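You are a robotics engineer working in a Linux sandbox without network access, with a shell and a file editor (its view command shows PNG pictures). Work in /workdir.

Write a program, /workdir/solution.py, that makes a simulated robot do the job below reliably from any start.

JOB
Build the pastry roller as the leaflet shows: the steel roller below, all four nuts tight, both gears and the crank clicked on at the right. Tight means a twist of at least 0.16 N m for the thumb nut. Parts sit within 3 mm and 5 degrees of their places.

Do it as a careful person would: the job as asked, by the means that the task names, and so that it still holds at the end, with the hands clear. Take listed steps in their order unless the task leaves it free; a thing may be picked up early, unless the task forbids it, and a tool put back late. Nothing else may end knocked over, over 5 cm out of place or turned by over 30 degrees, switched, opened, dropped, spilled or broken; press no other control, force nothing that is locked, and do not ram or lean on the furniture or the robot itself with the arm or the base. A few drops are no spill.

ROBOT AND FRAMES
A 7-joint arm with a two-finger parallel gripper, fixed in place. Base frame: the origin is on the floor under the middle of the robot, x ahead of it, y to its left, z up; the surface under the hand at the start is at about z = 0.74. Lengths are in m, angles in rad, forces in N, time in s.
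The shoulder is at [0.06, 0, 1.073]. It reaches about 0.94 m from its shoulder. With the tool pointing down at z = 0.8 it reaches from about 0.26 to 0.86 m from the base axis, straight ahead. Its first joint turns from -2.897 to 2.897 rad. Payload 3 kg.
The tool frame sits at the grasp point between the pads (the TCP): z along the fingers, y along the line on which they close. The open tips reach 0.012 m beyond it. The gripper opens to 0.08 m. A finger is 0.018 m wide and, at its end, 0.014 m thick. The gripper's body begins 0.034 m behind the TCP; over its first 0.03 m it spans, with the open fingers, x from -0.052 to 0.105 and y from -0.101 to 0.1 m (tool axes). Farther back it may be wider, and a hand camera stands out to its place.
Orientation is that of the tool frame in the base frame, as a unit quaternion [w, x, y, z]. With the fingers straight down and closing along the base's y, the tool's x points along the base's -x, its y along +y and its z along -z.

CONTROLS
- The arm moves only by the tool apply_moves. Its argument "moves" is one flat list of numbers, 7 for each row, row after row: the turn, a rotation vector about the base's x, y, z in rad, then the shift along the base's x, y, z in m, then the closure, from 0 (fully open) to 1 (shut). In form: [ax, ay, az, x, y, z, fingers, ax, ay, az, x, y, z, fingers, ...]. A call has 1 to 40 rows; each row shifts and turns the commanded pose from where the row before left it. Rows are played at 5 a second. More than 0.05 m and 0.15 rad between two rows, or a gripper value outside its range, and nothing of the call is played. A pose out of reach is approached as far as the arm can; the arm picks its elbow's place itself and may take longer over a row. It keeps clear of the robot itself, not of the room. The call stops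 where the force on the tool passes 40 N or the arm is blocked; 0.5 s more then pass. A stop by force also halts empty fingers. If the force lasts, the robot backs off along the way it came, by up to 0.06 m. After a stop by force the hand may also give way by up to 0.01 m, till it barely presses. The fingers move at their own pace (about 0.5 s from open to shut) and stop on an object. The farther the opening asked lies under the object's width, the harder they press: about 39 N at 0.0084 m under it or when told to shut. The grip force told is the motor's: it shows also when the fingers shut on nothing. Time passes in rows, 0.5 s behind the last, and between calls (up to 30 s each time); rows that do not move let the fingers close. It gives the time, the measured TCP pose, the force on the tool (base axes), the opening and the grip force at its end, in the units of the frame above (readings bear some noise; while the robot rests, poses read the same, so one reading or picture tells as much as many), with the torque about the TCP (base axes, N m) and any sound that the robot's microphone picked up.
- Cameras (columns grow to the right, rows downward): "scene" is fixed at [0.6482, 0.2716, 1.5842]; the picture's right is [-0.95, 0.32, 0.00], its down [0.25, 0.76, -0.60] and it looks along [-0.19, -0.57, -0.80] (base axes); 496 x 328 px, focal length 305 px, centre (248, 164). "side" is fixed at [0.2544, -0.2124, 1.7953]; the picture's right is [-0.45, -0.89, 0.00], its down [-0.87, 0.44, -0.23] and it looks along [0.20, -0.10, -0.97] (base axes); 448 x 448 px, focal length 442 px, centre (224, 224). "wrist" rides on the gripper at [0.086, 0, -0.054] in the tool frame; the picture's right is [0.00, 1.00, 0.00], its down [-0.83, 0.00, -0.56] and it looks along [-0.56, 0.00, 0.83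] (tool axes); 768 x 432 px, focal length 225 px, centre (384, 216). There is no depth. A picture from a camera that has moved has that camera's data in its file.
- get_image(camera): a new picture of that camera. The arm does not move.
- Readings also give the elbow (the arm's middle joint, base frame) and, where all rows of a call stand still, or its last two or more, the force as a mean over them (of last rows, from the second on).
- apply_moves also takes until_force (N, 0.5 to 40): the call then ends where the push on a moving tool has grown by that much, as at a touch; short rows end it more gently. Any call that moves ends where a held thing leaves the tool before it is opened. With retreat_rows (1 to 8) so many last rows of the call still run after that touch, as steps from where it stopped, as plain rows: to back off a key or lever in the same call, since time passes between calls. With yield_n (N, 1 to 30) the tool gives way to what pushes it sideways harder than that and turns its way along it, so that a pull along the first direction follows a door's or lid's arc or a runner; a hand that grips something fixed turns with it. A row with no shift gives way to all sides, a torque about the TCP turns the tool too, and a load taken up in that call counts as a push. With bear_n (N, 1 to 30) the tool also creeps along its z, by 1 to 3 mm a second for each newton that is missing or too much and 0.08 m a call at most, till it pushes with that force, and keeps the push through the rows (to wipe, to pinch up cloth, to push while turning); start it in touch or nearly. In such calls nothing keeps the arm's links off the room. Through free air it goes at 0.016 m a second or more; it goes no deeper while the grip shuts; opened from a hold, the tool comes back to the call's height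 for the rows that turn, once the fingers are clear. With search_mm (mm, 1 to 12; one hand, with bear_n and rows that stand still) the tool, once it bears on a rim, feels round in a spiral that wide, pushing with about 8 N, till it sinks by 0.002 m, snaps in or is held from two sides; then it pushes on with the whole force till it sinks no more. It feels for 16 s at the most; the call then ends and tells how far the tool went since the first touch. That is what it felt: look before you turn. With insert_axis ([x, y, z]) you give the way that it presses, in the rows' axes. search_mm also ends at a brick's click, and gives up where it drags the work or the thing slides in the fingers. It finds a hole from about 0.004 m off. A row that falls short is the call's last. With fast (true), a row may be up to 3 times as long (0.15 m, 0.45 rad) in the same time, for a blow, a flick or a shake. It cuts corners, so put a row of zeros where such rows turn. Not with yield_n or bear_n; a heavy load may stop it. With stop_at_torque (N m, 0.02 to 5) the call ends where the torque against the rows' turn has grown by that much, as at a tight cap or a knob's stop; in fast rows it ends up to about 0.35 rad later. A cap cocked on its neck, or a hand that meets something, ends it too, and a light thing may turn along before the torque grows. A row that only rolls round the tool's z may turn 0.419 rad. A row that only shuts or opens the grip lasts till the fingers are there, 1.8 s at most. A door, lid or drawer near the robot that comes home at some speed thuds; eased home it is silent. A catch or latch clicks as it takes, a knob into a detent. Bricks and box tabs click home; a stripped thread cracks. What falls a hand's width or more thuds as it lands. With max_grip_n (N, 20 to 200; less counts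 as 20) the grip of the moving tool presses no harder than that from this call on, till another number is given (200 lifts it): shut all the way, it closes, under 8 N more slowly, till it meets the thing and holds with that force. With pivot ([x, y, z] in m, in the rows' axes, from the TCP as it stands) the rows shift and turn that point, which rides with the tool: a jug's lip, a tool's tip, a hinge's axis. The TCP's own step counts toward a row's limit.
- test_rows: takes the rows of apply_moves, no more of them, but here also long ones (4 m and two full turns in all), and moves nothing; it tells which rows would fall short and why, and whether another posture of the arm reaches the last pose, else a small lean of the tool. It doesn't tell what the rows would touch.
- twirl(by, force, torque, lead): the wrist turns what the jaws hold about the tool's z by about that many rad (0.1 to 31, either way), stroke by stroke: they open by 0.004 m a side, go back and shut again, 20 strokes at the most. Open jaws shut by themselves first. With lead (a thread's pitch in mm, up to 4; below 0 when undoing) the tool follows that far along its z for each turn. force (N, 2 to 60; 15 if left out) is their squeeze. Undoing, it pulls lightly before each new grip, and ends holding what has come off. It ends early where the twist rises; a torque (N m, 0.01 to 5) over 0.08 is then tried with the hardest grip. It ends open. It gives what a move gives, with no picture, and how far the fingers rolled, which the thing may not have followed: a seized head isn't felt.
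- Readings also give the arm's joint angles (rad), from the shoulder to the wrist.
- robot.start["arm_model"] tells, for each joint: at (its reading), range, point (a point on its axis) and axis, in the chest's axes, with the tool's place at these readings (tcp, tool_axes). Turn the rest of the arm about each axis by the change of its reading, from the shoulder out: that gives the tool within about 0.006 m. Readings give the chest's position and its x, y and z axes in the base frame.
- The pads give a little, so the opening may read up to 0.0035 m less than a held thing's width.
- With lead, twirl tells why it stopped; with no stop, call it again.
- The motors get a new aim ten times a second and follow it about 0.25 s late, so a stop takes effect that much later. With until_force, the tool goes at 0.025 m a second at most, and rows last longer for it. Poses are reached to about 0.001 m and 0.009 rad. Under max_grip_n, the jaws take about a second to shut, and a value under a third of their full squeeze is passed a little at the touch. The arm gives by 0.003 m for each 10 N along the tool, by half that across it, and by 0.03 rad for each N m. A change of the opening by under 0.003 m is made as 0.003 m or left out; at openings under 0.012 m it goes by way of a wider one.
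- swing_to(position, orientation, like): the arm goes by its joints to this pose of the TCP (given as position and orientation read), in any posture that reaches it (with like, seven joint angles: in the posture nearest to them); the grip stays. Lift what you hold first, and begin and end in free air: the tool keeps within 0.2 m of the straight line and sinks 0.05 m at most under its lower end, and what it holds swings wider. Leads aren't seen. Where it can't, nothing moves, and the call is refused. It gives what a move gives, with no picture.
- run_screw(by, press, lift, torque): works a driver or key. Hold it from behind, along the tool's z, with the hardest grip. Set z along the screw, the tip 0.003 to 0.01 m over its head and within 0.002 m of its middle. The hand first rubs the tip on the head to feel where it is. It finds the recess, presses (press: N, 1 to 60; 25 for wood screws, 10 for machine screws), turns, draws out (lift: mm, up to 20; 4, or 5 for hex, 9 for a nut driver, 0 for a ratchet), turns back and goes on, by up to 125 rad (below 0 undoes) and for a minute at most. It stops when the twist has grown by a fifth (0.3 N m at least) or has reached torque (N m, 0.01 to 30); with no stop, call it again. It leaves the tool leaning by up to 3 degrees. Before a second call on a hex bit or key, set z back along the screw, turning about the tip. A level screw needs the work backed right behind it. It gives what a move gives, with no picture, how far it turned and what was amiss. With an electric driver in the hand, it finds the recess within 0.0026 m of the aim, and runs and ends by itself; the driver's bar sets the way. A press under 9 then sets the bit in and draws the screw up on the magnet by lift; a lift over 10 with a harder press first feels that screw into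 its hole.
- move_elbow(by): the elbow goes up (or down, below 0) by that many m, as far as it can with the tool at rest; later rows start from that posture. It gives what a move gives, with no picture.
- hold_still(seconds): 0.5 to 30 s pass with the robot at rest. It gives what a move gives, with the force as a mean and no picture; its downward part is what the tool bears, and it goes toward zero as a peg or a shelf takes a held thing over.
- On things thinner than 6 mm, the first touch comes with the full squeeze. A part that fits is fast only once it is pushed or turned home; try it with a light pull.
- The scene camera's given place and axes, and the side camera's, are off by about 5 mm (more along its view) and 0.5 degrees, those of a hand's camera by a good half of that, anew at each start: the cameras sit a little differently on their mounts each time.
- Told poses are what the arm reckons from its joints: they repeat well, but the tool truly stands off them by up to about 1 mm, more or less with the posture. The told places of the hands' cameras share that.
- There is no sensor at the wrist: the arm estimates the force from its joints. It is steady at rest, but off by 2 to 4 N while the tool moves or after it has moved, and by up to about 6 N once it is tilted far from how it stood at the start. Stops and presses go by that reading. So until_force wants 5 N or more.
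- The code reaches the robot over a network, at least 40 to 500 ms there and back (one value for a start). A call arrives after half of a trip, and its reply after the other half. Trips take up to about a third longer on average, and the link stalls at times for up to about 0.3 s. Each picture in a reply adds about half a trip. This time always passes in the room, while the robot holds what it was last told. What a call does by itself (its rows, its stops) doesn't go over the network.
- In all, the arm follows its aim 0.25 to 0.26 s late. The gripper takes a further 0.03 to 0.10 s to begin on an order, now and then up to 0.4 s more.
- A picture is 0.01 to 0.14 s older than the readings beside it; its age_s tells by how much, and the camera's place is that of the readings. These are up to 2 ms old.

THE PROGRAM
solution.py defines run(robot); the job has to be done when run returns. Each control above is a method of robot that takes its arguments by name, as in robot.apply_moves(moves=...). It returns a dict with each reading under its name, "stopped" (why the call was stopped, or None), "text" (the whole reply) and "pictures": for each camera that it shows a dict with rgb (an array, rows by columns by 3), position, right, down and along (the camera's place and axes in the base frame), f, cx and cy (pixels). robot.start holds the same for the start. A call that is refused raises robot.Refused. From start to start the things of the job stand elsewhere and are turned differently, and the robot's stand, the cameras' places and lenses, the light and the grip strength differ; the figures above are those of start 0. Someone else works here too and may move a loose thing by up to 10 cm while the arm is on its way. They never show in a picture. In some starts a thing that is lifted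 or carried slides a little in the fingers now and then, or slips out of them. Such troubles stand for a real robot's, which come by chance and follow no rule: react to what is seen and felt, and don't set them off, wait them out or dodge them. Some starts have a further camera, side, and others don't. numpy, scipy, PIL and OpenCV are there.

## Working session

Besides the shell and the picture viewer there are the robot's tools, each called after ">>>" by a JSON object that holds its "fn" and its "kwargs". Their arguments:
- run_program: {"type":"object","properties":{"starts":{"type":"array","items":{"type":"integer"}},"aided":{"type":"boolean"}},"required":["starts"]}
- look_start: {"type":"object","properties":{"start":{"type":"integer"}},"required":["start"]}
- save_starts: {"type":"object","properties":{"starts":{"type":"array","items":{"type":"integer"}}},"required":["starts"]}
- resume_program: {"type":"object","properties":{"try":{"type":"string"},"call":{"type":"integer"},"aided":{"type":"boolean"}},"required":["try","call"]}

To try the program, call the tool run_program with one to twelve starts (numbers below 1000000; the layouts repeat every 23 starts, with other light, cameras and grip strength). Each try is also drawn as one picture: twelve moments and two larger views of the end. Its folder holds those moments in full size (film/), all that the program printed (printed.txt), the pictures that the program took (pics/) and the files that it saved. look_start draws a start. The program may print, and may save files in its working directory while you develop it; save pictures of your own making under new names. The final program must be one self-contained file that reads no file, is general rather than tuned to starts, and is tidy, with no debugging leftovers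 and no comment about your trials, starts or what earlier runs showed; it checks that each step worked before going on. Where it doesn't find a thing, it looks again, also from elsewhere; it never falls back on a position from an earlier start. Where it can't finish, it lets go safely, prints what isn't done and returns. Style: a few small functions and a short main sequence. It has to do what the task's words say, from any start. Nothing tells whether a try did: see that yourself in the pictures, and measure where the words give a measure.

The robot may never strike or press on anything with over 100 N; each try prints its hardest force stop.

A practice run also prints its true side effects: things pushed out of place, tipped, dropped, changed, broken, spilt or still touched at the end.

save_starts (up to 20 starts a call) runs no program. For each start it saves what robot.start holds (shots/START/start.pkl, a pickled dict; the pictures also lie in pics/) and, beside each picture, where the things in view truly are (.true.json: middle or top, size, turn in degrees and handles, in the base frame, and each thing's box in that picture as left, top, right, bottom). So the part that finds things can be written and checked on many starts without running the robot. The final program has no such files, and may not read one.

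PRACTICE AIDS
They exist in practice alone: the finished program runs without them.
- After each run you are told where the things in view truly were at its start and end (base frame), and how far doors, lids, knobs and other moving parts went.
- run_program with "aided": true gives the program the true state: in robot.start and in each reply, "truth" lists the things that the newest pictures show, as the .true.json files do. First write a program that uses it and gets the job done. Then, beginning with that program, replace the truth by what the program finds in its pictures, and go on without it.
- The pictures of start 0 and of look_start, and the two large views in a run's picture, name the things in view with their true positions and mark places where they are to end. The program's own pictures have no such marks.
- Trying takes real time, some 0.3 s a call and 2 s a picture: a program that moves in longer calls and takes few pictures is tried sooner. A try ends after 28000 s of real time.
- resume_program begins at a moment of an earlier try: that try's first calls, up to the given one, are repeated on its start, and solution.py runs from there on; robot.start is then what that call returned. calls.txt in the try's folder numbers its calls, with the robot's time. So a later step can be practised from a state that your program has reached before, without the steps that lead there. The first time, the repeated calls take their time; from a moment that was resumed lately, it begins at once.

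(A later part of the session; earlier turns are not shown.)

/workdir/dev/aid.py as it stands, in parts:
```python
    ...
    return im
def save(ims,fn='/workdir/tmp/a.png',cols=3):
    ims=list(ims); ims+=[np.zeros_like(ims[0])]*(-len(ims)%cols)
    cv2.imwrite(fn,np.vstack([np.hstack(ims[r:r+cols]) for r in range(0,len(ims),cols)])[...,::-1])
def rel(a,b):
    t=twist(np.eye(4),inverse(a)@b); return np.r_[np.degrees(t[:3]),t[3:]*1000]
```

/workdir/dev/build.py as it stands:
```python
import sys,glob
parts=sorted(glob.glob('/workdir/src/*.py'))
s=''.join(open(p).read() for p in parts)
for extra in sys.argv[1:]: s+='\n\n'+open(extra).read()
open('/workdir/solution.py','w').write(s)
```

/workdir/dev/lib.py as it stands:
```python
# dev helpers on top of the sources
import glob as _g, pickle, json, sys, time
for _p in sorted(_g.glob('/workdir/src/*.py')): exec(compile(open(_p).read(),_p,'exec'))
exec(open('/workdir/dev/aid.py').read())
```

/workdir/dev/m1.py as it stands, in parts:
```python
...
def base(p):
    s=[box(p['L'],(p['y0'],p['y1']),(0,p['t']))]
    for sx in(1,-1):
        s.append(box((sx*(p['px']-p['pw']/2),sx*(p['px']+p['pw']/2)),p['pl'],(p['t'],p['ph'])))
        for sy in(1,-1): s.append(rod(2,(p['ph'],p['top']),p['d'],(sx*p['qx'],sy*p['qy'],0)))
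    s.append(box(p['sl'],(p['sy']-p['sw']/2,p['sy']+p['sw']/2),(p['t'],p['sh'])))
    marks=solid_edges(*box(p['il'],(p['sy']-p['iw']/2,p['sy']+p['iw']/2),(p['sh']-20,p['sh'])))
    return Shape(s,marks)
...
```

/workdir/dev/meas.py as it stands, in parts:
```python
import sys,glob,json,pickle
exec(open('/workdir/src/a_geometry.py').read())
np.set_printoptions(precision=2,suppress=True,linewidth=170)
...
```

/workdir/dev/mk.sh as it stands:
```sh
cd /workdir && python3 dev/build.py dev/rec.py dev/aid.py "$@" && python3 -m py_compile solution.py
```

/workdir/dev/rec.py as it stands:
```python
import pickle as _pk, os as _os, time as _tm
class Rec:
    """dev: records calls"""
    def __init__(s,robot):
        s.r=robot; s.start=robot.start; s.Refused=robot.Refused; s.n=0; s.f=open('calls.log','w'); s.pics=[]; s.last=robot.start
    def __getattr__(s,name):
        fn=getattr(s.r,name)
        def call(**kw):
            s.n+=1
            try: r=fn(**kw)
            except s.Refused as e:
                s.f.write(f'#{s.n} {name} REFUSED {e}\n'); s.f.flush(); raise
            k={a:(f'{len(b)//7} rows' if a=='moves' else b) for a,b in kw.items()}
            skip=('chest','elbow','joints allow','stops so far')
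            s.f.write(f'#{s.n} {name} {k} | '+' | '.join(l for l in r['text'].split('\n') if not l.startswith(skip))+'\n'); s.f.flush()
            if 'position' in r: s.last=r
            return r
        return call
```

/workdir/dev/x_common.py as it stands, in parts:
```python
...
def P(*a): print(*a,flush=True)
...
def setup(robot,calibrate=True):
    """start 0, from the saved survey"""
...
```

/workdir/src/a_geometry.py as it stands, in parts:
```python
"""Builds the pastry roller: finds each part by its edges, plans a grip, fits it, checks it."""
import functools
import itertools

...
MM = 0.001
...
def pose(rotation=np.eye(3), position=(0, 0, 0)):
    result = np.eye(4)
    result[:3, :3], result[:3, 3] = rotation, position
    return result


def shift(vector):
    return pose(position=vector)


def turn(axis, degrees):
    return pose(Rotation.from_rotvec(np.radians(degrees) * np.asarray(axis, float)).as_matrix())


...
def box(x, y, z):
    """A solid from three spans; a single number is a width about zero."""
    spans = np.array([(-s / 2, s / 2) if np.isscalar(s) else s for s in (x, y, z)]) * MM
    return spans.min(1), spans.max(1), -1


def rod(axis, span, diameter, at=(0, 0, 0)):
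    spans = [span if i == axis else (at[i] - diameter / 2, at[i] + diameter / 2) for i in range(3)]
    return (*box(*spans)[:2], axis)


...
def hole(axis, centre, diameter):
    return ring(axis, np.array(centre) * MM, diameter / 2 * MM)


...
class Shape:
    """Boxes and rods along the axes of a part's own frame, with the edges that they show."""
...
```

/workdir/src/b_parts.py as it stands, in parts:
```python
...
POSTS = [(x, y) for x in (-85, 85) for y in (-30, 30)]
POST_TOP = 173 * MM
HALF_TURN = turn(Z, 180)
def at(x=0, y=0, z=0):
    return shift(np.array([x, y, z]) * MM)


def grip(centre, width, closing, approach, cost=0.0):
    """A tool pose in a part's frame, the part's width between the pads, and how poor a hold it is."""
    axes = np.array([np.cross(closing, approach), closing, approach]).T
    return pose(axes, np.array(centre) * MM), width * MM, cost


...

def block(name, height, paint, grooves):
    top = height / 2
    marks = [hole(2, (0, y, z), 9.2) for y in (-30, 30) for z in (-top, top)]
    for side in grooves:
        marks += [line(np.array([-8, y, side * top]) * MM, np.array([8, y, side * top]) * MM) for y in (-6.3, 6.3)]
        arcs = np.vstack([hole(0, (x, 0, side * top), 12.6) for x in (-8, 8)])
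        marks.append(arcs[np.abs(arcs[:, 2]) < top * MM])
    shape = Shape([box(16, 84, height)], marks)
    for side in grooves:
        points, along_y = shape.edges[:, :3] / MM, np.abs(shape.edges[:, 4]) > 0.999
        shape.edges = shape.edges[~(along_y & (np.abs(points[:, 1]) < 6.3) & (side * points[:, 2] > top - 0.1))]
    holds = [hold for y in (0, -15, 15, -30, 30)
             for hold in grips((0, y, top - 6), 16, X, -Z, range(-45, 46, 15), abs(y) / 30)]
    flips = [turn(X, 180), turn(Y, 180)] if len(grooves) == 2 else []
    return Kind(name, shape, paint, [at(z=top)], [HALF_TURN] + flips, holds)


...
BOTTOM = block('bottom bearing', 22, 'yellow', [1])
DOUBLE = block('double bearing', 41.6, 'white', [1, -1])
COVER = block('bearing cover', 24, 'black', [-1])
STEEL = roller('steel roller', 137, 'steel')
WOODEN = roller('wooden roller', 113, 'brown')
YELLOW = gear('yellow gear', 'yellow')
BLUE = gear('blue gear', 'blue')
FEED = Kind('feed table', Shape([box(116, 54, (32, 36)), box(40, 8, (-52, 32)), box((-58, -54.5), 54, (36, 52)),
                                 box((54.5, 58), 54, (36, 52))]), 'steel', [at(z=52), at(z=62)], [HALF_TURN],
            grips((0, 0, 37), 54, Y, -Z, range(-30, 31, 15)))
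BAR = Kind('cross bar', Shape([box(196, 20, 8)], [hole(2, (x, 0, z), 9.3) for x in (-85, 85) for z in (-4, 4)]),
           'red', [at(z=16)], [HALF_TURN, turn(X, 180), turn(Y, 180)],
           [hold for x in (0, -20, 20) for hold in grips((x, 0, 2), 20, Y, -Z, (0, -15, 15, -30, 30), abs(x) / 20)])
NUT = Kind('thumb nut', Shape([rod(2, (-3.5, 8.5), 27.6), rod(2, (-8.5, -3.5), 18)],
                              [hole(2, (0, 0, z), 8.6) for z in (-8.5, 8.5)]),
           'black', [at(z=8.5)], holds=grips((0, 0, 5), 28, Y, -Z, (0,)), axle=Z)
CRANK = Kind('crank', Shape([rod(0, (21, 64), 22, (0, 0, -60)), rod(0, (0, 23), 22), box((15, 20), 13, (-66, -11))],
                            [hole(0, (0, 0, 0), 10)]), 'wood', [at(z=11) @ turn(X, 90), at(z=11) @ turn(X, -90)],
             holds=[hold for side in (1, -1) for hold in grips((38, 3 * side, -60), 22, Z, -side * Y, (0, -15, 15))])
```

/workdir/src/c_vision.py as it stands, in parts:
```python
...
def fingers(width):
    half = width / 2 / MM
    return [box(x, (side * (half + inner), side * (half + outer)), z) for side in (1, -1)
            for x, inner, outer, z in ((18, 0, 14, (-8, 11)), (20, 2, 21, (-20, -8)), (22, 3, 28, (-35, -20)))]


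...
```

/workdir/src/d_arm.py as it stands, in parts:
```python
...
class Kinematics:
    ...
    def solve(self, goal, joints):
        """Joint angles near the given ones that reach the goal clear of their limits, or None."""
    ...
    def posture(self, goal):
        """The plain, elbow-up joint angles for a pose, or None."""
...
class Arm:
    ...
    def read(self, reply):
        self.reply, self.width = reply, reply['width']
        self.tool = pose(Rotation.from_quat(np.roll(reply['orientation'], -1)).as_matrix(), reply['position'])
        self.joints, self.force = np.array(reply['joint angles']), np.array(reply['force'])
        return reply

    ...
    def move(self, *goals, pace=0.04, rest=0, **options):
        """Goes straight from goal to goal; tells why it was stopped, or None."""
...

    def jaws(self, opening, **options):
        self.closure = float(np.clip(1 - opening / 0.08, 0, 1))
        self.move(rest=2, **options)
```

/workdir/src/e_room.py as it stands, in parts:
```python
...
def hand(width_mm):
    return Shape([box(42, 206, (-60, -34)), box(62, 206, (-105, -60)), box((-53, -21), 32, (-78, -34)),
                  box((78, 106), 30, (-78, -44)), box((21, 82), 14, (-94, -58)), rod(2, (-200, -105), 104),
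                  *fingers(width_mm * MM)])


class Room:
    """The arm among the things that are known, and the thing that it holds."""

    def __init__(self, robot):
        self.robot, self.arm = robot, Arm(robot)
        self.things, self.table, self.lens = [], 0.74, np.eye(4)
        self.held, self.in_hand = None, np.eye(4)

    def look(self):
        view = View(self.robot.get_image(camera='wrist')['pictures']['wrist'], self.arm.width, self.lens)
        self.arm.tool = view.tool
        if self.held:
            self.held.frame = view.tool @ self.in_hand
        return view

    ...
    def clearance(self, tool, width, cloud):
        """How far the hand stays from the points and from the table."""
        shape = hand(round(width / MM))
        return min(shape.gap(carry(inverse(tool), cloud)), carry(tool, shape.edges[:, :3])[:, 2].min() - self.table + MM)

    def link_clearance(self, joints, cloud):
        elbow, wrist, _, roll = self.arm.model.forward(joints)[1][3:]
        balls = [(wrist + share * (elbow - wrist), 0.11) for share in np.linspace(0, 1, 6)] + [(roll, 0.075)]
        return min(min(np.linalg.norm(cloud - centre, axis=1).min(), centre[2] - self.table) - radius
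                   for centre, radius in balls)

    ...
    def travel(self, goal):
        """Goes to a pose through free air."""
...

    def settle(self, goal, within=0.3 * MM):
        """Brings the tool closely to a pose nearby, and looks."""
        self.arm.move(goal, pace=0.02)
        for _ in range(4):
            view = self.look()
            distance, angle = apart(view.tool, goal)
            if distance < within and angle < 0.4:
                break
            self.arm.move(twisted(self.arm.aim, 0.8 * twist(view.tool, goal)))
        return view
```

>>> {"fn": "run_program", "kwargs": {"starts": [23], "aided": true}}

```text
start 23: the program ran to its end; ended at 50 s after 37 calls; force stops 1, the hardest at 40 N; side effects: none; picture: runs/010_start23/film.png
truly, at the start (base frame, m): roller base middle [0.518, -0.405, 0.826], turned -135.0 degrees; bottom bearing middle [0.612, -0.235, 0.751], turned -64.0 degrees; bottom bearing middle [0.826, -0.346, 0.751], turned 141.0 degrees; double bearing middle [0.66, -0.31, 0.761], turned -87.0 degrees; double bearing middle [0.764, -0.385, 0.761], turned -140.0 degrees; bearing cover middle [0.67, -0.144, 0.752], turned -119.0 degrees; bearing cover middle [0.672, 0.017, 0.752], turned -148.0 degrees; steel roller middle [0.367, -0.251, 0.768], turned 136.0 degrees; wooden roller middle [0.427, -0.293, 0.768], turned 136.0 degrees; feed table middle [0.804, -0.23, 0.792], turned 11.0 degrees; cross bar middle [0.542, -0.062, 0.756], turned -135.0 degrees; cross bar middle [0.579, -0.099, 0.756], turned -135.0 degrees; yellow gear middle [0.212, -0.531, 0.768], turned 133.0 degrees; blue gear middle [0.174, -0.566, 0.768], turned 133.0 degrees; thumb nut middle [0.288, -0.392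, 0.748], turned 125.0 degrees; thumb nut middle [0.209, -0.427, 0.748], turned -31.0 degrees
truly, at the end (base frame, m): roller base middle [0.518, -0.405, 0.826], turned -135.0 degrees; bottom bearing middle [0.46, -0.466, 0.813], turned -135.0 degrees; bottom bearing middle [0.826, -0.346, 0.751], turned 141.0 degrees; double bearing middle [0.66, -0.31, 0.761], turned -87.0 degrees; double bearing middle [0.764, -0.385, 0.761], turned -140.0 degrees; bearing cover middle [0.67, -0.144, 0.752], turned -119.0 degrees; bearing cover middle [0.672, 0.017, 0.752], turned -148.0 degrees; steel roller middle [0.367, -0.251, 0.768], turned 136.0 degrees; wooden roller middle [0.427, -0.293, 0.768], turned 136.0 degrees; feed table middle [0.804, -0.23, 0.792], turned 11.0 degrees; cross bar middle [0.542, -0.062, 0.756], turned -135.0 degrees; cross bar middle [0.579, -0.099, 0.756], turned -135.0 degrees; yellow gear middle [0.212, -0.531, 0.768], turned 133.0 degrees; blue gear middle [0.174, -0.566, 0.768], turned 133.0 degrees; thumb nut middle [0.288, -0.392, 0.748], turned 125.0 degrees; thumb nut middle [0.209, -0.427, 0.748], turned -31.0 degrees
calib 0.805119544577509 [ 0.04 -0.02 -0.06 -0.13 -0.09  0.17] [ 0.26 -0.27 -0.27  0.34  0.64  3.15]
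relook 0.9731028937563604 [ 0.03  0.   -0.03  0.18  0.85  0.03]
width 0.0159 4.4 [-0.4 -0.8  0.1]
[-1.34  0.36  0.52  1.94 -0.23  0.89  0.07]
hover held 0.95 [0.48 0.14 0.05 0.1  0.49 0.82] base 0.71 [ 0.    0.07  0.   -0.42 -0.05 -0.34]
settled [-0.03 -0.12 -0.21 -0.13  0.6  -0.27]
low held 0.96 [-0.07  0.04  0.07 -0.06 -0.09  0.05] base 0.69 [-0.01  0.05  0.04 -0.31 -0.01 -0.21]
None [ 1.  -0.2 -2.8] [ -0.42  -0.1    0.37  85.3    0.3  158.44]
in held 0.75 [-0.25 -0.07 -0.   -0.01 -0.03  0.03] base 0.65 [-0.    0.08 -0.01 -0.19 -0.19 -0.08]
stopped in row 9: the force on the tool changed by as much as was asked; the commanded pose now lies on the row's line, as far along as the tool got [ 1.1 -1.5  0.9] [-127.45  126.9    -0.62   84.85    0.71  127.68]
in2 held 0.68 [ 0.86 -0.17 -0.2   0.16 -0.04  0.5 ] base 0.58 [-0.03  0.11 -0.02 -0.53 -0.34 -0.04]
0
joint angles: [-1.306, 0.522, 0.464, 1.955, -0.333, 0.754, 0.134]
elbow: [0.1541, -0.2039, 1.3099]
joints allow a turn about the tool's z of: [2.793, -4.189]
chest position: [0.0001, 0.0001, 1.073]
chest axes: [[1.0, 0.0, 0.0], [0.0, 1.0, 0.0], [0.0, 0.0, 1.0]]
stops so far: 1, the hardest at 40 N
0.968978561373318 [ 0.96  0.52  0.02 -0.37 -0.12 -0.05]
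[-1.33  0.35  0.51  1.92 -0.21  0.94  0.05] [-0.86  0.31  0.    1.92 -0.    0.93 -0.08]
[-0.87  0.31  0.01  1.92 -0.01  0.92 -0.08]
```

```bash
cd /workdir && tail -27 runs/010_start23/calls.log | cut -c1-420 | grep -v get_image; cat > dev/sheet.py <<'E'
import sys,glob,cv2,numpy as np
fs=[f for a in sys.argv[2:] for f in sorted(glob.glob(a))]
cols=int(sys.argv[1]); ims=[]
for f in fs:
    im=cv2.imread(f); cv2.putText(im,f.split('/')[-1][:-4],(4,16),0,0.55,(0,255,255),2); ims.append(im)
h=max(i.shape[0] for i in ims); w=max(i.shape[1] for i in ims)
ims=[np.pad(i,((0,h-i.shape[0]),(0,w-i.shape[1]),(0,0))) for i in ims]; ims+=[np.zeros_like(ims[0])]*(-len(ims)%cols)
out=np.vstack([np.hstack(ims[r:r+cols]) for r in range(0,len(ims),cols)])
k=min(1,1600/max(out.shape)); cv2.imwrite('/workdir/tmp/a.png',cv2.resize(out,None,fx=k,fy=k,interpolation=cv2.INTER_AREA))
E
python3 dev/sheet.py 2 'runs/010_start23/s0[1245]*.png'
```

```text
#11 apply_moves {'moves': '13 rows'} | t: 21.9 | position: [0.6125, -0.235, 0.8063] | orientation: [-0.002, -0.229, 0.973, 0.0] | force: [-0.8, -0.7, -0.8] | torque: [0.08, -0.09, 0.02] | width: 0.04 | finger_force: 0.0 | joint angles: [-1.031, 0.698, 0.635, 1.981, -0.658, 0.679, -0.438]
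#13 apply_moves {'moves': '3 rows'} | t: 23.6 | position: [0.6131, -0.2355, 0.757] | orientation: [-0.002, -0.229, 0.973, 0.0] | force: [1.2, -0.2, -0.3] | torque: [0.13, 0.25, -0.08] | width: 0.04 | finger_force: 0.0 | joint angles: [-0.986, 0.808, 0.572, 1.936, -0.742, 0.621, -0.389]
#15 apply_moves {'moves': '2 rows'} | t: 25.1 | position: [0.6126, -0.2354, 0.756] | orientation: [-0.002, -0.229, 0.973, 0.0] | force: [-0.4, -0.8, 0.1] | mean force: [0.55, -0.23, 0.91] | torque: [0.31, 0.08, -0.16] | width: 0.0159 | finger_force: 4.4 | joint angles: [-0.986, 0.81, 0.571, 1.936, -0.742, 0.621, -0.389] | stopped in row 1: the force on the tool passed its limit at 40 N (the readings are from after th
#16 apply_moves {'moves': '3 rows'} | t: 26.4 | position: [0.6122, -0.2353, 0.8057] | orientation: [-0.002, -0.229, 0.973, 0.0] | force: [-1.0, -2.1, -3.2] | torque: [0.25, -0.14, -0.04] | width: 0.0159 | finger_force: 41.5 | joint angles: [-1.037, 0.703, 0.641, 1.979, -0.663, 0.681, -0.436]
#17 apply_moves {'moves': '19 rows'} | t: 31.3 | position: [0.4599, -0.4667, 0.9579] | orientation: [0.001, 0.382, 0.924, -0.002] | force: [0.8, -0.2, -1.3] | torque: [0.07, 0.19, 0.05] | width: 0.0159 | finger_force: 41.2 | joint angles: [-1.342, 0.365, 0.515, 1.941, -0.232, 0.89, 0.075]
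#19 apply_moves {'moves': '2 rows'} | t: 32.9 | position: [0.46, -0.4663, 0.9335] | orientation: [-0.004, 0.38, 0.925, 0.0] | force: [1.1, -0.2, -1.5] | torque: [0.02, 0.22, 0.09] | width: 0.0159 | finger_force: 40.8 | joint angles: [-1.358, 0.414, 0.531, 1.944, -0.274, 0.86, 0.099]
#21 apply_moves {'moves': '1 rows'} | t: 34.2 | position: [0.4593, -0.4669, 0.9327] | orientation: [-0.004, 0.384, 0.923, 0.002] | force: [-0.3, -0.6, -1.9] | torque: [0.14, 0.04, 0.1] | width: 0.0159 | finger_force: 41.0 | joint angles: [-1.356, 0.415, 0.529, 1.943, -0.274, 0.86, 0.106]
#23 apply_moves {'moves': '1 rows'} | t: 35.5 | position: [0.4585, -0.4664, 0.9333] | orientation: [-0.004, 0.384, 0.923, 0.002] | force: [-0.4, -0.6, -2.3] | torque: [0.11, -0.05, 0.17] | width: 0.0159 | finger_force: 40.8 | joint angles: [-1.358, 0.412, 0.529, 1.946, -0.272, 0.86, 0.105]
#25 apply_moves {'moves': '1 rows'} | t: 36.8 | position: [0.4598, -0.466, 0.9334] | orientation: [-0.004, 0.38, 0.925, 0.002] | force: [0.2, -0.7, -1.8] | torque: [0.11, 0.03, 0.22] | width: 0.0159 | finger_force: 41.0 | joint angles: [-1.356, 0.414, 0.531, 1.944, -0.274, 0.862, 0.099]
#27 apply_moves {'moves': '1 rows'} | t: 38.2 | position: [0.4599, -0.4663, 0.9327] | orientation: [-0.008, 0.38, 0.925, 0.001] | force: [0.6, -1.0, -2.4] | torque: [0.14, 0.07, 0.22] | width: 0.0159 | finger_force: 41.1 | joint angles: [-1.351, 0.419, 0.527, 1.937, -0.278, 0.873, 0.101]
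#29 apply_moves {'moves': '7 rows', 'until_force': 8} | t: 40.7 | position: [0.4594, -0.4668, 0.9028] | orientation: [-0.008, 0.38, 0.925, 0.001] | force: [1.0, -0.2, -2.8] | torque: [-0.01, 0.26, 0.15] | width: 0.0159 | finger_force: 41.2 | joint angles: [-1.33, 0.468, 0.499, 1.946, -0.307, 0.817, 0.12]
#31 apply_moves {'moves': '9 rows', 'until_force': 8} | t: 44.1 | position: [0.4602, -0.467, 0.8679] | orientation: [-0.003, 0.38, 0.925, -0.002] | force: [1.1, -1.5, 0.9] | torque: [0.16, 0.1, -0.04] | width: 0.0159 | finger_force: 40.6 | joint angles: [-1.3, 0.525, 0.459, 1.96, -0.346, 0.735, 0.145] | stopped in row 9: the force on the tool changed by as much as was asked; the commanded pose now lies on the row's l
#33 apply_moves {'moves': '1 rows'} | t: 45.4 | position: [0.4596, -0.4667, 0.8708] | orientation: [-0.007, 0.38, 0.925, -0.001] | force: [0.2, -0.8, -2.2] | torque: [0.02, 0.06, -0.08] | width: 0.0159 | finger_force: 41.0 | joint angles: [-1.299, 0.522, 0.459, 1.955, -0.342, 0.752, 0.143]
#34 apply_moves {'moves': '2 rows'} | t: 46.8 | position: [0.4591, -0.4662, 0.8712] | orientation: [-0.006, 0.38, 0.925, 0.003] | force: [0.7, -1.7, -1.1] | mean force: [0.5, -1.02, -1.28] | torque: [0.18, 0.0, -0.05] | width: 0.0299 | finger_force: 0.0 | joint angles: [-1.306, 0.522, 0.464, 1.955, -0.333, 0.754, 0.134]
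#35 apply_moves {'moves': '3 rows'} | t: 48.1 | position: [0.459, -0.4665, 0.971] | orientation: [-0.006, 0.38, 0.925, 0.003] | force: [-0.8, -1.9, -0.6] | torque: [0.3, -0.01, 0.0] | width: 0.0299 | finger_force: 0.1 | joint angles: [-1.335, 0.349, 0.508, 1.918, -0.206, 0.941, 0.054]
#37 swing_to {'position': [0.459, -0.4665, 0.971], 'orientation': [-0.006, 0.38, 0.925, 0.003], 'like': [-0.863731249826683, 0.3072809439535515, 0.0009224131913153917, 1.922092229496892, -0.0009769396232487651, 0.9258094812073663, -0.08170181248115499]} | t: 50.3 | position: [0.4593, -0.4669, 0.9712] | orientation: [-0.006, 0.38, 0.925, 0.002] | force: [1.3, -0.2, -0.1] | torque: [0.07, 0.22, -0.11] | width: 0.0299 |
```

View /workdir/tmp/a.png

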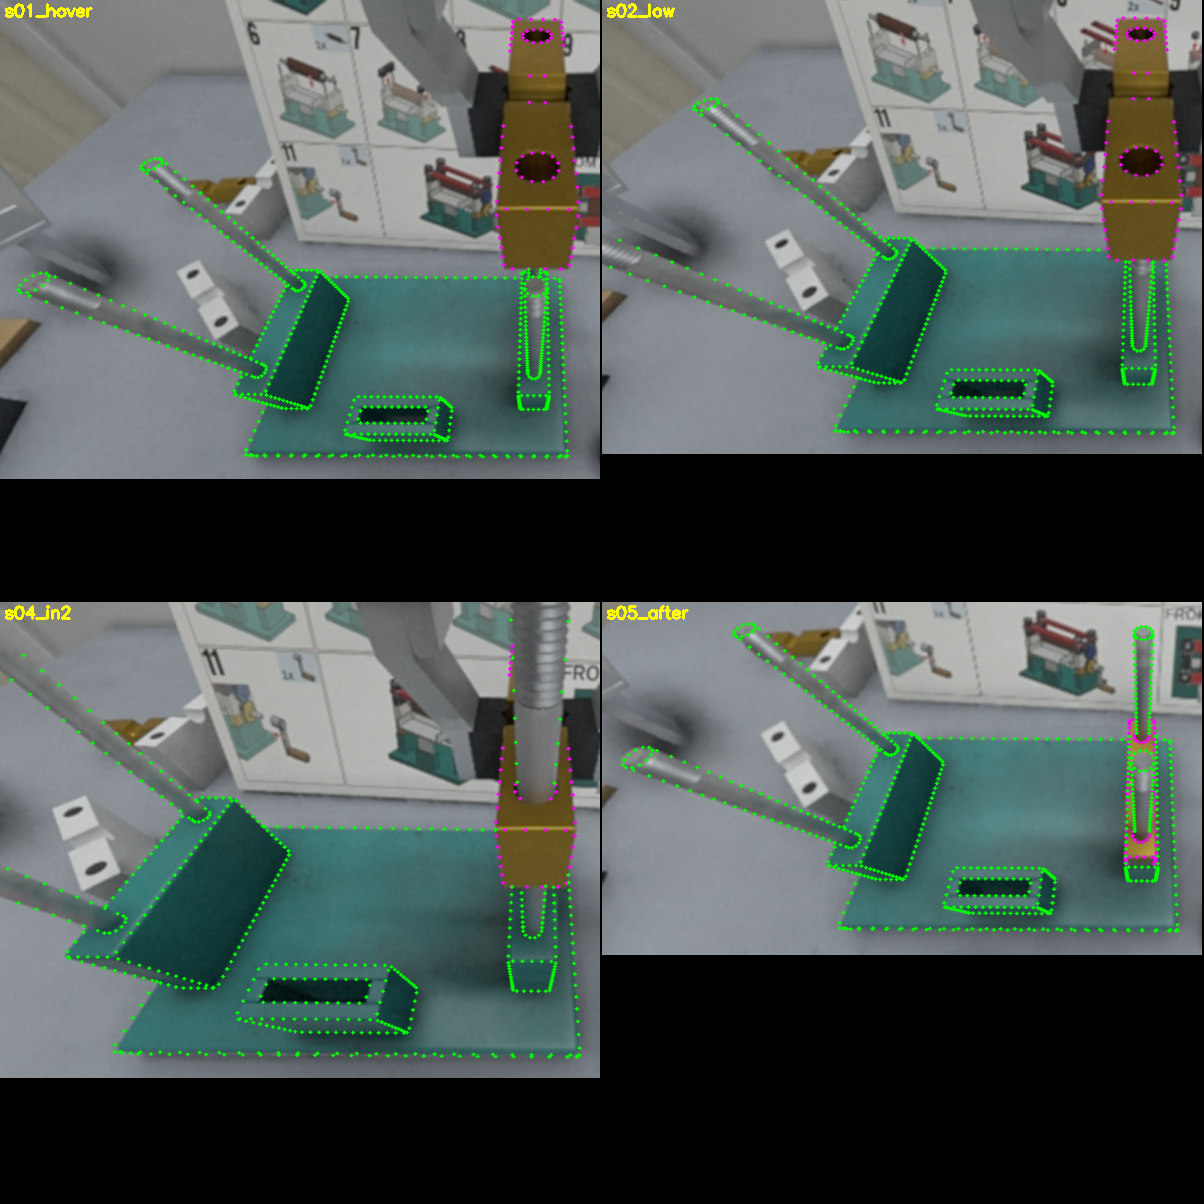

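```bash
cd /workdir && cat > dev/x2.py <<'E'
def run(robot):
    room=setup(robot); arm=room.arm; arm.jaws(0.004)
    B=room.base.frame
    cloud=room.cloud()
    for (px,py,z0) in [(0,9,20),(-30,0,-25),(-50,0,-25),(-58,0,-25),(-42,17,-25),(-42,23,-25),(0,60,-25),(0,97,-25),(18,60,-25),(23,60,-25),(28,60,-25),(-23,60,-25),(30,0,-25),(50,0,-25),(70,0,-25),(82,0,-25),(100,0,-25),(90,17,-25),(90,23,-25)]:
        best=None
        for post in POSTS:
            top=B@at(*post,173)
            far=cloud[np.linalg.norm((cloud-top[:3,3])[:,:2],axis=1)>0.007]
            for yaw in range(0,360,15):
                T=lambda z: top@turn(Z,yaw)@turn(X,180)@at(-px,-py,-z)
                c=min(room.clearance(T(z),0.004,far) for z in ((0,) if z0>0 else (-20,-50,-80)))
                if best is None or c>best[0]:
                    if arm.model.posture(T(z0)) is not None: best=(c,T(z0),top)
        c,T0,top=best
        try: room.travel(shift(0.05*Z)@T0)
        except Trouble as e: P(px,py,e); continue
        room.settle(T0,0.7*MM)
        s=arm.move(shift(-(0.02 if z0>0 else 0.055)*Z)@arm.aim,pace=0.002,until_force=6)
        v=room.look()
        P((px,py),round(c*1000),rel(v.tool,top)[3:],bool(s),arm.force)
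        arm.move(shift(0.07*Z)@arm.aim)
E
sh dev/mk.sh dev/x_common.py dev/x2.py
```

```text
(no output)
```

>>> {"fn": "run_program", "kwargs": {"starts": [23], "aided": true}}

```text
start 23: the program ran to its end; ended at 313 s after 200 calls; force stops 0; side effects: none; picture: runs/011_start23/film.png
truly, at the start (base frame, m): roller base middle [0.518, -0.405, 0.826], turned -135.0 degrees; bottom bearing middle [0.612, -0.235, 0.751], turned -64.0 degrees; bottom bearing middle [0.826, -0.346, 0.751], turned 141.0 degrees; double bearing middle [0.66, -0.31, 0.761], turned -87.0 degrees; double bearing middle [0.764, -0.385, 0.761], turned -140.0 degrees; bearing cover middle [0.67, -0.144, 0.752], turned -119.0 degrees; bearing cover middle [0.672, 0.017, 0.752], turned -148.0 degrees; steel roller middle [0.367, -0.251, 0.768], turned 136.0 degrees; wooden roller middle [0.427, -0.293, 0.768], turned 136.0 degrees; feed table middle [0.804, -0.23, 0.792], turned 11.0 degrees; cross bar middle [0.542, -0.062, 0.756], turned -135.0 degrees; cross bar middle [0.579, -0.099, 0.756], turned -135.0 degrees; yellow gear middle [0.212, -0.531, 0.768], turned 133.0 degrees; blue gear middle [0.174, -0.566, 0.768], turned 133.0 degrees; thumb nut middle [0.288, -0.392, 0.748], turned 125.0 degrees; thumb nut middle [0.209, -0.427, 0.748], turned -31.0 degrees
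truly, at the end (base frame, m): roller base middle [0.518, -0.405, 0.826], turned -135.0 degrees; bottom bearing middle [0.612, -0.235, 0.751], turned -64.0 degrees; bottom bearing middle [0.826, -0.346, 0.751], turned 141.0 degrees; double bearing middle [0.66, -0.31, 0.761], turned -87.0 degrees; double bearing middle [0.764, -0.385, 0.761], turned -140.0 degrees; bearing cover middle [0.67, -0.144, 0.752], turned -119.0 degrees; bearing cover middle [0.672, 0.017, 0.752], turned -148.0 degrees; steel roller middle [0.367, -0.251, 0.768], turned 136.0 degrees; wooden roller middle [0.427, -0.293, 0.768], turned 136.0 degrees; feed table middle [0.804, -0.23, 0.792], turned 11.0 degrees; cross bar middle [0.542, -0.062, 0.756], turned -135.0 degrees; cross bar middle [0.579, -0.099, 0.756], turned -135.0 degrees; yellow gear middle [0.212, -0.531, 0.768], turned 133.0 degrees; blue gear middle [0.174, -0.566, 0.768], turned 133.0 degrees; thumb nut middle [0.288, -0.392, 0.748], turned 125.0 degrees; thumb nut middle [0.209, -0.427, 0.748], turned -31.0 degrees
calib 0.8073222748496471 [ 0.04 -0.01 -0.08 -0.08 -0.06  0.16] [ 0.3  -0.27 -0.26  0.32  0.79  3.18]
(0, 9) 40 [ 0.08  9.6  11.63] True [ 0.5 -0.4  1.9]
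(-30, 0) 21 [-30.82   0.34 -45.55] True [ 0.  -0.2 -1.1]
(-50, 0) 34 [-49.75  -1.4  -45.49] True [-1.7  0.2  0.5]
(-58, 0) 40 [-57.72   0.13 -80.75] False [ 0.1 -1.9 -0.8]
(-42, 17) 28 [-41.89  16.17 -45.52] True [ 0.4 -1.1  0.2]
(-42, 23) 28 [-41.57  23.43 -81.08] False [ 0.2 -1.1  1.2]
(0, 60) 25 [  0.41  59.95 -34.67] True [ 0.9 -1.6  1.9]
(0, 97) 40 [ -0.33  96.98 -35.75] True [0.6 0.5 0.1]
(18, 60) 40 [ 18.07  59.74 -35.17] True [ 0.3 -1.   1.7]
(23, 60) 40 [ 23.29  60.68 -80.9 ] False [-0.3  0.   0.2]
(28, 60) 40 [ 28.02  60.85 -81.23] False [ 0.6 -0.9  0.3]
(-23, 60) 40 [-22.57  59.83 -81.02] False [ 0.7 -0.9 -1.5]
(30, 0) 21 [ 29.49   0.57 -81.1 ] False [ 0.4 -0.2  1.9]
(50, 0) 33 [ 50.03  -0.25 -79.36] False [-0.3 -0.9  3.1]
(70, 0) 39 [ 69.69   0.24 -72.19] True [-0.6 -1.5  1.4]
(82, 0) 40 [ 81.94   1.32 -56.89] True [-0.4  2.7  1.3]
(100, 0) 40 [101.01   0.07 -52.73] True [0.2 0.4 0.8]
(90, 17) 40 [ 90.09  16.63 -80.71] False [1.  0.1 0.9]
(90, 23) 40 [ 90.85  23.39 -80.76] False [ 0.2 -0.9  1.8]
```

```bash
cd /workdir
python3 - <<'E'
import re
p='/workdir/src/b_parts.py'; s=open(p).read()
a=s.index('def grip('); b=s.index('def block(')
s=s[:a]+'''Hold = collections.namedtuple('Hold', 'frame width cost')
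ALL_ROUND = range(-180, 180, 15)


def holds(centre, width, closing, approach, tilts=ALL_ROUND, cost=0.0):
    """Tool poses in a part's frame about one closing line, with the hand either way round."""
    ways = [(side * closing, turn(closing, tilt)[:3, :3] @ approach) for tilt in tilts for side in (1, -1)]
    return [Hold(at(*centre) @ pose(np.array([np.cross(y, z), y, z]).T), width * MM, cost) for y, z in ways]


class Kind:
    """A sort of part: its shape and paint, the poses it can rest in, its symmetries and its holds."""

    def __init__(self, name, shape, paint, rests, twins=(), holds=(), axle=None):
        self.name, self.shape, self.paint, self.rests, self.holds, self.axle = name, shape, paint, rests, holds, axle
        self.twins = np.array([np.eye(4), *twins] if axle is None else [turn(axle, angle) for angle in ALL_ROUND])


'''+s[b:]
a=s.index('    holds = [hold for y in (0, -15'); b=s.index('BASE = ')
s=s[:a]+'''    grips = [hold for y in (0, 15, 33) for z in (top - 5, 5 - top) for hold in holds((0, y, z), 16, X, -Z, cost=y / 30)]
    grips += [hold for y in (15, 33) for x in (-8, 8) for hold in holds((x, y, 0), height, Z, -X, cost=1.5)]
    flips = [turn(X, 180), turn(Y, 180)] if len(grooves) == 2 else []
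    return Kind(name, shape, paint, [at(z=top)], [HALF_TURN] + flips, grips)


def roller(name, reach, paint):
    shape = Shape([rod(0, 120, 40), rod(0, (60, 76), 18), rod(0, (-76, -60), 18), rod(0, (76, 94), 12),
                   rod(0, (-96, -76), 12), rod(0, (94, reach), 10)])
    grips = [hold for x in (0, -15, 15) for hold in holds((x, 0, 0), 40, Y, -Z, range(-30, 31, 15), abs(x) / 15)]
    return Kind(name, shape, paint, [at(z=28)], holds=grips, axle=X)


def gear(name, paint):
    shape = Shape([rod(0, 12, 43), rod(0, (6, 14), 22)], [hole(0, (x, 0, 0), 10.4) for x in (-6, 14)])
    grips = holds((9.5, 0, 3), 41, Y, -Z, range(45, 76, 5))
    return Kind(name, shape, paint, [at(z=28)], holds=grips, axle=X)


'''+s[b:]
s=s.replace("grips((0, 0, 37), 54, Y, -Z, range(-30, 31, 15)))","""holds((0, 0, 39), 54, Y, -Z, range(-45, 46, 15))
            + [hold for y in (-18, 0, 18) for hold in holds((56.2, y, 48.5), 3.5, X, -Z, cost=1.5)])""")
s=s.replace("for hold in grips((x, 0, 2), 20, Y, -Z, (0, -15, 15, -30, 30), abs(x) / 20)])","for hold in holds((x, 0, 5), 20, Y, -Z, range(-45, 46, 15), abs(x) / 20)])")
s=s.replace("holds=grips((0, 0, 5), 28, Y, -Z, (0,))","holds=holds((0, 0, 5.5), 28, Y, -Z, (0,))")
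s=s.replace("grips((38, 3 * side, -60), 22, Z, -side * Y, (0, -15, 15))","holds((38, 3 * side, -60), 22, Z, -side * Y, (0, -15, 15))")
s+='''

# A seat: the part's place on the base, the way in, how far before its place the part meets its guide,
# and how far before its place it may be let go to slide the rest.
Seat = collections.namedtuple('Seat', 'kind frame way entry slide')


def on_posts(kind, x, y, z):
    top, bottom = z * MM + kind.shape.high[:, 2].max(), z * MM + kind.shape.low[:, 2].min()
    return Seat(kind, at(x, y, z), -Z, POST_TOP - bottom, max(POST_TOP - top - 4 * MM, 0))


STACK = [*(on_posts(BOTTOM, x, 0, 73) for x in (-85, 85)),
         Seat(STEEL, at(z=84), -Z, 10 * MM, 0),
         Seat(FEED, at(0, -53, 66), -Z, 38.5 * MM, 22 * MM),
         *(on_posts(DOUBLE, x, 0, 105) for x in (-85, 85)),
         Seat(WOODEN, at(z=126), -Z, 10 * MM, 0),
         *(on_posts(COVER, x, 0, 138) for x in (-85, 85)),
         *(on_posts(BAR, 0, y, 154) for y in (30, -30))]
NUTS = [on_posts(NUT, x, y, 166.5) for x, y in POSTS]
'''
open(p,'w').write(s)
p='/workdir/src/a_geometry.py'; s=open(p).read()
s=s.replace("import functools\n","import collections\nimport functools\n"); open(p,'w').write(s)
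p='/workdir/src/c_vision.py'; s=open(p).read()
s=s.replace("((18, 0, 14, (-8, 11)),","((18, 0, 14, (-8, 11.6)),"); open(p,'w').write(s)
p='/workdir/src/e_room.py'; s=open(p).read()
a=s.index('    return Shape([box(42'); b=s.index('class Room')
s=s[:a]+'''    return Shape([box(38, 204, (-82, -34.5)), box(64, 204, (-105, -82)), box((-52.5, -19), 31, (-82, -45)),
                  box((78, 105.5), 26, (-80, -50)), box((19, 78), 14, (-96, -70)), rod(2, (-200, -105), 104),
                  *fingers(width_mm * MM)])


'''+s[b:]
s=s.replace("[:, 2].min() - self.table + MM)","[:, 2].min() - self.table + MM)")
a=s.index('    def settle(')
s=s[:a]
s=s.rstrip()+'\n'
open(p,'w').write(s)
p='/workdir/src/d_arm.py'; s=open(p).read()
a=s.index('    def jaws(self')
s=s[:a]+'''    def jaws(self, *openings):
        """Takes the fingers through the openings, one to a row."""
        rows = [[0] * 6 + [float(np.clip(1 - opening / 0.08, 0, 1))] for opening in (*openings, openings[-1])]
        self.closure = rows[-1][6]
        if self.read(self.robot.apply_moves(moves=np.ravel(rows).tolist()))['stopped']:
            self.aim = self.tool
'''
open(p,'w').write(s)
E
cat > src/f_plan.py <<'E'


# ---------------------------------------------------------------- choosing a hold

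PLAY = 10 * MM
MARGIN = 2 * MM
HOVER = 28 * MM
Goal = collections.namedtuple('Goal', 'frame way lead slide')
Stance = collections.namedtuple('Stance', 'cost tool frame short')
Plan = collections.namedtuple('Plan', 'cost hold pick place')


def leanings(frames, hold):
    """The frames in which the hold has the hand above the part, with a cost for its lean, the least first."""
    tools = frames @ hold.frame
    lean, bank = np.degrees(np.arccos(np.clip(-tools[:, 2, 2], -1, 1))), np.degrees(np.abs(tools[:, 2, 1]))
    costs = lean / 45 + bank / 15
    return [(costs[i], frames[i]) for i in np.argsort(costs) if lean[i] < 76 and bank[i] < 32]


def strain(room, poses, hold, cloud):
    """How hard it is to take the open hand through the poses, or infinity."""
    gap = 1.0
    for tool in poses:
        gap = min(gap, room.clearance(tool, hold.width + PLAY, cloud))
        if gap < MARGIN:
            return np.inf
    joints, cost = room.arm.model.posture(poses[0]), 0.3 * max(0, 1 - gap / (8 * MM))
    for tool in (poses[0], poses[-1]):
        joints = joints if joints is None else room.arm.model.solve(tool, joints)
        if joints is None or room.link_clearance(joints, cloud) < MARGIN:
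            return np.inf
    spare = np.minimum(joints - room.arm.model.limits[:, 0], room.arm.model.limits[:, 1] - joints)
    return cost + np.maximum(0.7 - spare, 0).sum() + 0.03 * abs(joints[6] - room.arm.model.limits[6].mean())


def pick_stance(room, frame, hold, cloud):
    tool = frame @ hold.frame
    poses = [tool, *(tool @ at(z=-back) for back in (15, 30, 50)), *(at(z=up) @ tool for up in (20, 45))]
    return Stance(strain(room, poses[:4], hold, cloud) + strain(room, poses[4:], hold, room.cloud(room.subject)),
                  tool, frame, 0)


def place_stance(room, frame, hold, cloud, goal):
    """The deepest that the hand can bring the part along the way in."""
    tool = frame @ hold.frame
    for short in np.linspace(0, goal.slide, int(goal.slide / (3 * MM)) + 1):
        if room.clearance(shift(-short * goal.way) @ tool, hold.width + PLAY, cloud) >= MARGIN:
            poses = [shift(-back * goal.way) @ tool for back in np.linspace(short, goal.lead, 8)]
            return Stance(strain(room, poses, hold, cloud) + short / 0.04, tool, frame, short)
    return Stance(np.inf, tool, frame, 0)


def best_stance(options, judge):
    best = Stance(np.inf, None, None, 0)
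    for cost, frame in options:
        if cost < best.cost:
            stance = judge(frame)
            best = min(best, stance._replace(cost=stance.cost + cost), key=lambda s: s.cost)
    return best


def plan_hold(room, thing, goal):
    """The best hold that serves both where the thing lies and at the goal, or None."""
    room.subject = thing
    twins, everything, rest = thing.kind.twins, room.cloud(), room.cloud(thing)
    options = [(hold, leanings(thing.frame @ twins, hold), leanings(goal.frame @ twins, hold)) for hold in thing.kind.holds]
    options = [(hold.cost + picks[0][0] + places[0][0], hold, picks, places) for hold, picks, places in options
               if picks and places]
    best = Plan(np.inf, None, None, None)
    for bound, hold, picks, places in sorted(options, key=lambda option: option[0]):
        if bound >= best.cost:
            break
        pick = best_stance(picks, lambda frame: pick_stance(room, frame, hold, everything))
        if pick.cost < best.cost:
            place = best_stance(places, lambda frame: place_stance(room, frame, hold, rest, goal))
            best = min(best, Plan(hold.cost + pick.cost + place.cost, hold, pick, place), key=lambda plan: plan.cost)
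    return best if best.hold else None
E
cat > tmp/t4.py <<'E'
exec(open('/workdir/dev/lib.py').read()); exec(open('dev/rec.py').read()); exec(open('dev/x_common.py').read())
class R: start=pickle.load(open('shots/0/start.pkl','rb')); Refused=Exception
import os; os.chdir('tmp')
room=setup(R,False)
DR=[Seat(BLUE,at(100,0,126),-X,20*MM,0),Seat(YELLOW,at(100,0,84),-X,44*MM,0)]
for seat in STACK+NUTS[:2]+DR:
    t0=time.time(); B=room.base.frame
    goal=Goal(B@seat.frame,B[:3,:3]@seat.way,seat.entry+HOVER,seat.slide)
    th=[t for t in room.things if t.kind is seat.kind and not hasattr(t,'seat')][0]
    p=plan_hold(room,th,goal)
    if p: print(seat.kind.name,round(p.cost,2),rel(np.eye(4),p.hold.frame),'short',round(p.place.short*1000),round(p.pick.cost,2),round(p.place.cost,2),round(time.time()-t0,1))
    else: print(seat.kind.name,None,round(time.time()-t0,1))
    th.frame=goal.frame; th.seat=seat
E
python3 tmp/t4.py
```

```text
bottom bearing None 6.1
bottom bearing None 1.5
steel roller 0.95 [180.   0.   0.   0.   0.   0.] short 0 0.92 0.03 0.7
feed table 0.66 [  0. 180.   0.   0.   0.  39.] short 13 0.14 0.52 0.3
double bearing None 9.6
double bearing None 4.0
wooden roller None 2.7
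bearing cover 0.78 [127.28 127.28   0.     0.     0.     7.  ] short 16 0.18 0.61 1.4
bearing cover 0.8 [ 127.28 -127.28    0.      0.      0.      7.  ] short 16 0.2 0.6 1.3
cross bar 0.55 [180.   0.   0.   0.   0.   5.] short 4 0.32 0.23 0.3
cross bar 0.35 [  0. 180.   0.   0.   0.   5.] short 4 0.12 0.23 0.3
thumb nut 0.59 [180.    0.    0.    0.    0.    5.5] short 0 0.57 0.03 2.8
thumb nut 0.61 [  0.  180.    0.    0.    0.    5.5] short 0 0.59 0.03 3.0
blue gear 2.5 [  -0.  -135.    -0.     9.5    0.     3. ] short 0 1.23 1.27 0.4
yellow gear 2.94 [  -0.  -125.    -0.     9.5    0.     3. ] short 0 1.45 1.49 0.6
```

```bash
cd /workdir && cat > tmp/t5.py <<'E'
exec(open('/workdir/tmp/t4.py').read().split('for seat in')[0])
B=room.base.frame
for seat in STACK[:1]+STACK[6:7]:
  th=[t for t in room.things if t.kind is seat.kind][0]; print(th.frame[:3,3])
  goal=Goal(B@seat.frame,B[:3,:3]@seat.way,seat.entry+HOVER,seat.slide); room.subject=th
  for hold in th.kind.holds:
    L=leanings(th.frame@th.kind.twins,hold)
    if L and L[0][0]<0.1 and hold.cost==0:
        for c,f in L[:2]:
            tool=f@hold.frame; q=room.arm.model.posture(tool)
            print(rel(np.eye(4),hold.frame),pick_stance(room,f,hold,room.cloud()).cost,room.clearance(tool,hold.width+PLAY,room.cloud()),q, q is not None and room.link_clearance(q,room.cloud()))
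        for c,f in leanings(goal.frame@th.kind.twins,hold)[:2]:
            s=place_stance(room,f,hold,room.cloud(th),goal); print('   ',s.cost,s.short,[round(room.clearance(shift(z*Z)@s.tool,hold.width+PLAY,room.cloud(th))*1000,1) for z in np.arange(0,0.14,0.015)])
E
python3 tmp/t5.py 2>&1 | head -30 | cut -c1-260
```

```text
[ 0.61 -0.24  0.75]
[127.28 127.28   0.     0.     0.     6.  ] inf 0.004999999999999883 None False
[127.28 127.28   0.     0.     0.     6.  ] 0.11725387068506318 0.0049999999999999385 [-0.41  0.68  0.01  1.99 -0.01  0.48 -0.86] 0.020043169407218786
    inf 0.05160714285714287 [np.float64(-14.3), np.float64(-14.3), np.float64(-14.3), np.float64(-3.5), np.float64(7.3), np.float64(17.5), np.float64(20.8), np.float64(20.8), np.float64(25.5), np.float64(36.4)]
    inf 0.05160714285714287 [np.float64(-14.3), np.float64(-14.3), np.float64(-14.3), np.float64(-3.5), np.float64(7.3), np.float64(17.5), np.float64(20.8), np.float64(20.8), np.float64(25.5), np.float64(36.4)]
[ 127.28 -127.28    0.      0.      0.      6.  ] 0.1172538706850653 0.004999999999999883 [-0.41  0.68  0.01  1.99 -0.01  0.48 -0.86] 0.020043169407219022
[ 127.28 -127.28    0.      0.      0.      6.  ] inf 0.0049999999999999385 None False
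    inf 0.05160714285714287 [np.float64(-14.3), np.float64(-14.3), np.float64(-14.3), np.float64(-3.5), np.float64(7.3), np.float64(17.5), np.float64(20.8), np.float64(20.8), np.float64(25.5), np.float64(36.4)]
    inf 0.05160714285714287 [np.float64(-14.3), np.float64(-14.3), np.float64(-14.3), np.float64(-3.5), np.float64(7.3), np.float64(17.5), np.float64(20.8), np.float64(20.8), np.float64(25.5), np.float64(36.4)]
[127.28 127.28   0.     0.     0.    -6.  ] inf -0.005095770655602961 None False
[127.28 127.28   0.     0.     0.    -6.  ] inf -0.005095770655602961 [-0.41  0.71  0.01  1.98 -0.01  0.46 -0.86] 0.008052985232937931
    inf 0.06375000000000001 [np.float64(-14.3), np.float64(-14.3), np.float64(-14.3), np.float64(-14.3), np.float64(-0.5), np.float64(8.2), np.float64(20.3), np.float64(20.8), np.float64(20.9), np.float64(27.4)]
    inf 0.06375000000000001 [np.float64(-14.3), np.float64(-14.3), np.float64(-14.3), np.float64(-14.3), np.float64(-0.5), np.float64(8.2), np.float64(20.3), np.float64(20.8), np.float64(20.9), np.float64(27.4)]
[ 127.28 -127.28    0.      0.      0.     -6.  ] inf -0.005095770655602961 [-0.41  0.71  0.01  1.98 -0.01  0.46 -0.86] 0.008052985232937487
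[ 127.28 -127.28    0.      0.      0.     -6.  ] inf -0.005095770655602961 None False
    inf 0.06375000000000001 [np.float64(-14.3), np.float64(-14.3), np.float64(-14.3), np.float64(-14.3), np.float64(-0.5), np.float64(8.2), np.float64(20.3), np.float64(20.8), np.float64(20.9), np.float64(27.4)]
    inf 0.06375000000000001 [np.float64(-14.3), np.float64(-14.3), np.float64(-14.3), np.float64(-14.3), np.float64(-0.5), np.float64(8.2), np.float64(20.3), np.float64(20.8), np.float64(20.9), np.float64(27.4)]
[ 0.43 -0.29  0.77]
[  0. 180.   0.   0.   0.   0.] 1.167326344321023 0.004999999999999928 [-0.63  0.43 -0.02  2.46  0.03  0.25  1.66] 0.004893241391477329
[  0. 180.   0.   0.   0.   0.] inf -0.00408887060785032 [-0.56  0.46 -0.07  2.59  0.04 -0.16  1.68] 0.005103258059218352
    0.3218579299740781 0.0 [np.float64(13.8), np.float64(22.8), np.float64(36.0), np.float64(40.0), np.float64(40.0), np.float64(40.0), np.float64(40.0), np.float64(40.0), np.float64(40.0), np.float64(40.0)]
    inf 0 [np.float64(0.4), np.float64(13.5), np.float64(28.4), np.float64(40.0), np.float64(40.0), np.float64(40.0), np.float64(40.0), np.float64(40.0), np.float64(40.0), np.float64(40.0)]
[180.   0.   0.   0.   0.   0.] 0.46474329882889437 0.004999999999999928 [-0.65  0.43 -0.    2.46  0.    0.25 -1.46] 0.004889969078570436
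[180.   0.   0.   0.   0.   0.] inf -0.00408887060785032 [-0.56  0.46 -0.09  2.59 -0.03 -0.16 -1.41] 0.0051470264873202665
    0.021816713070197082 0.0 [np.float64(13.8), np.float64(22.8), np.float64(36.0), np.float64(40.0), np.float64(40.0), np.float64(40.0), np.float64(40.0), np.float64(40.0), np.float64(40.0), np.float64(40.0)]
    inf 0 [np.float64(0.4), np.float64(13.5), np.float64(28.4), np.float64(40.0), np.float64(40.0), np.float64(40.0), np.float64(40.0), np.float64(40.0), np.float64(40.0), np.float64(40.0)]
```

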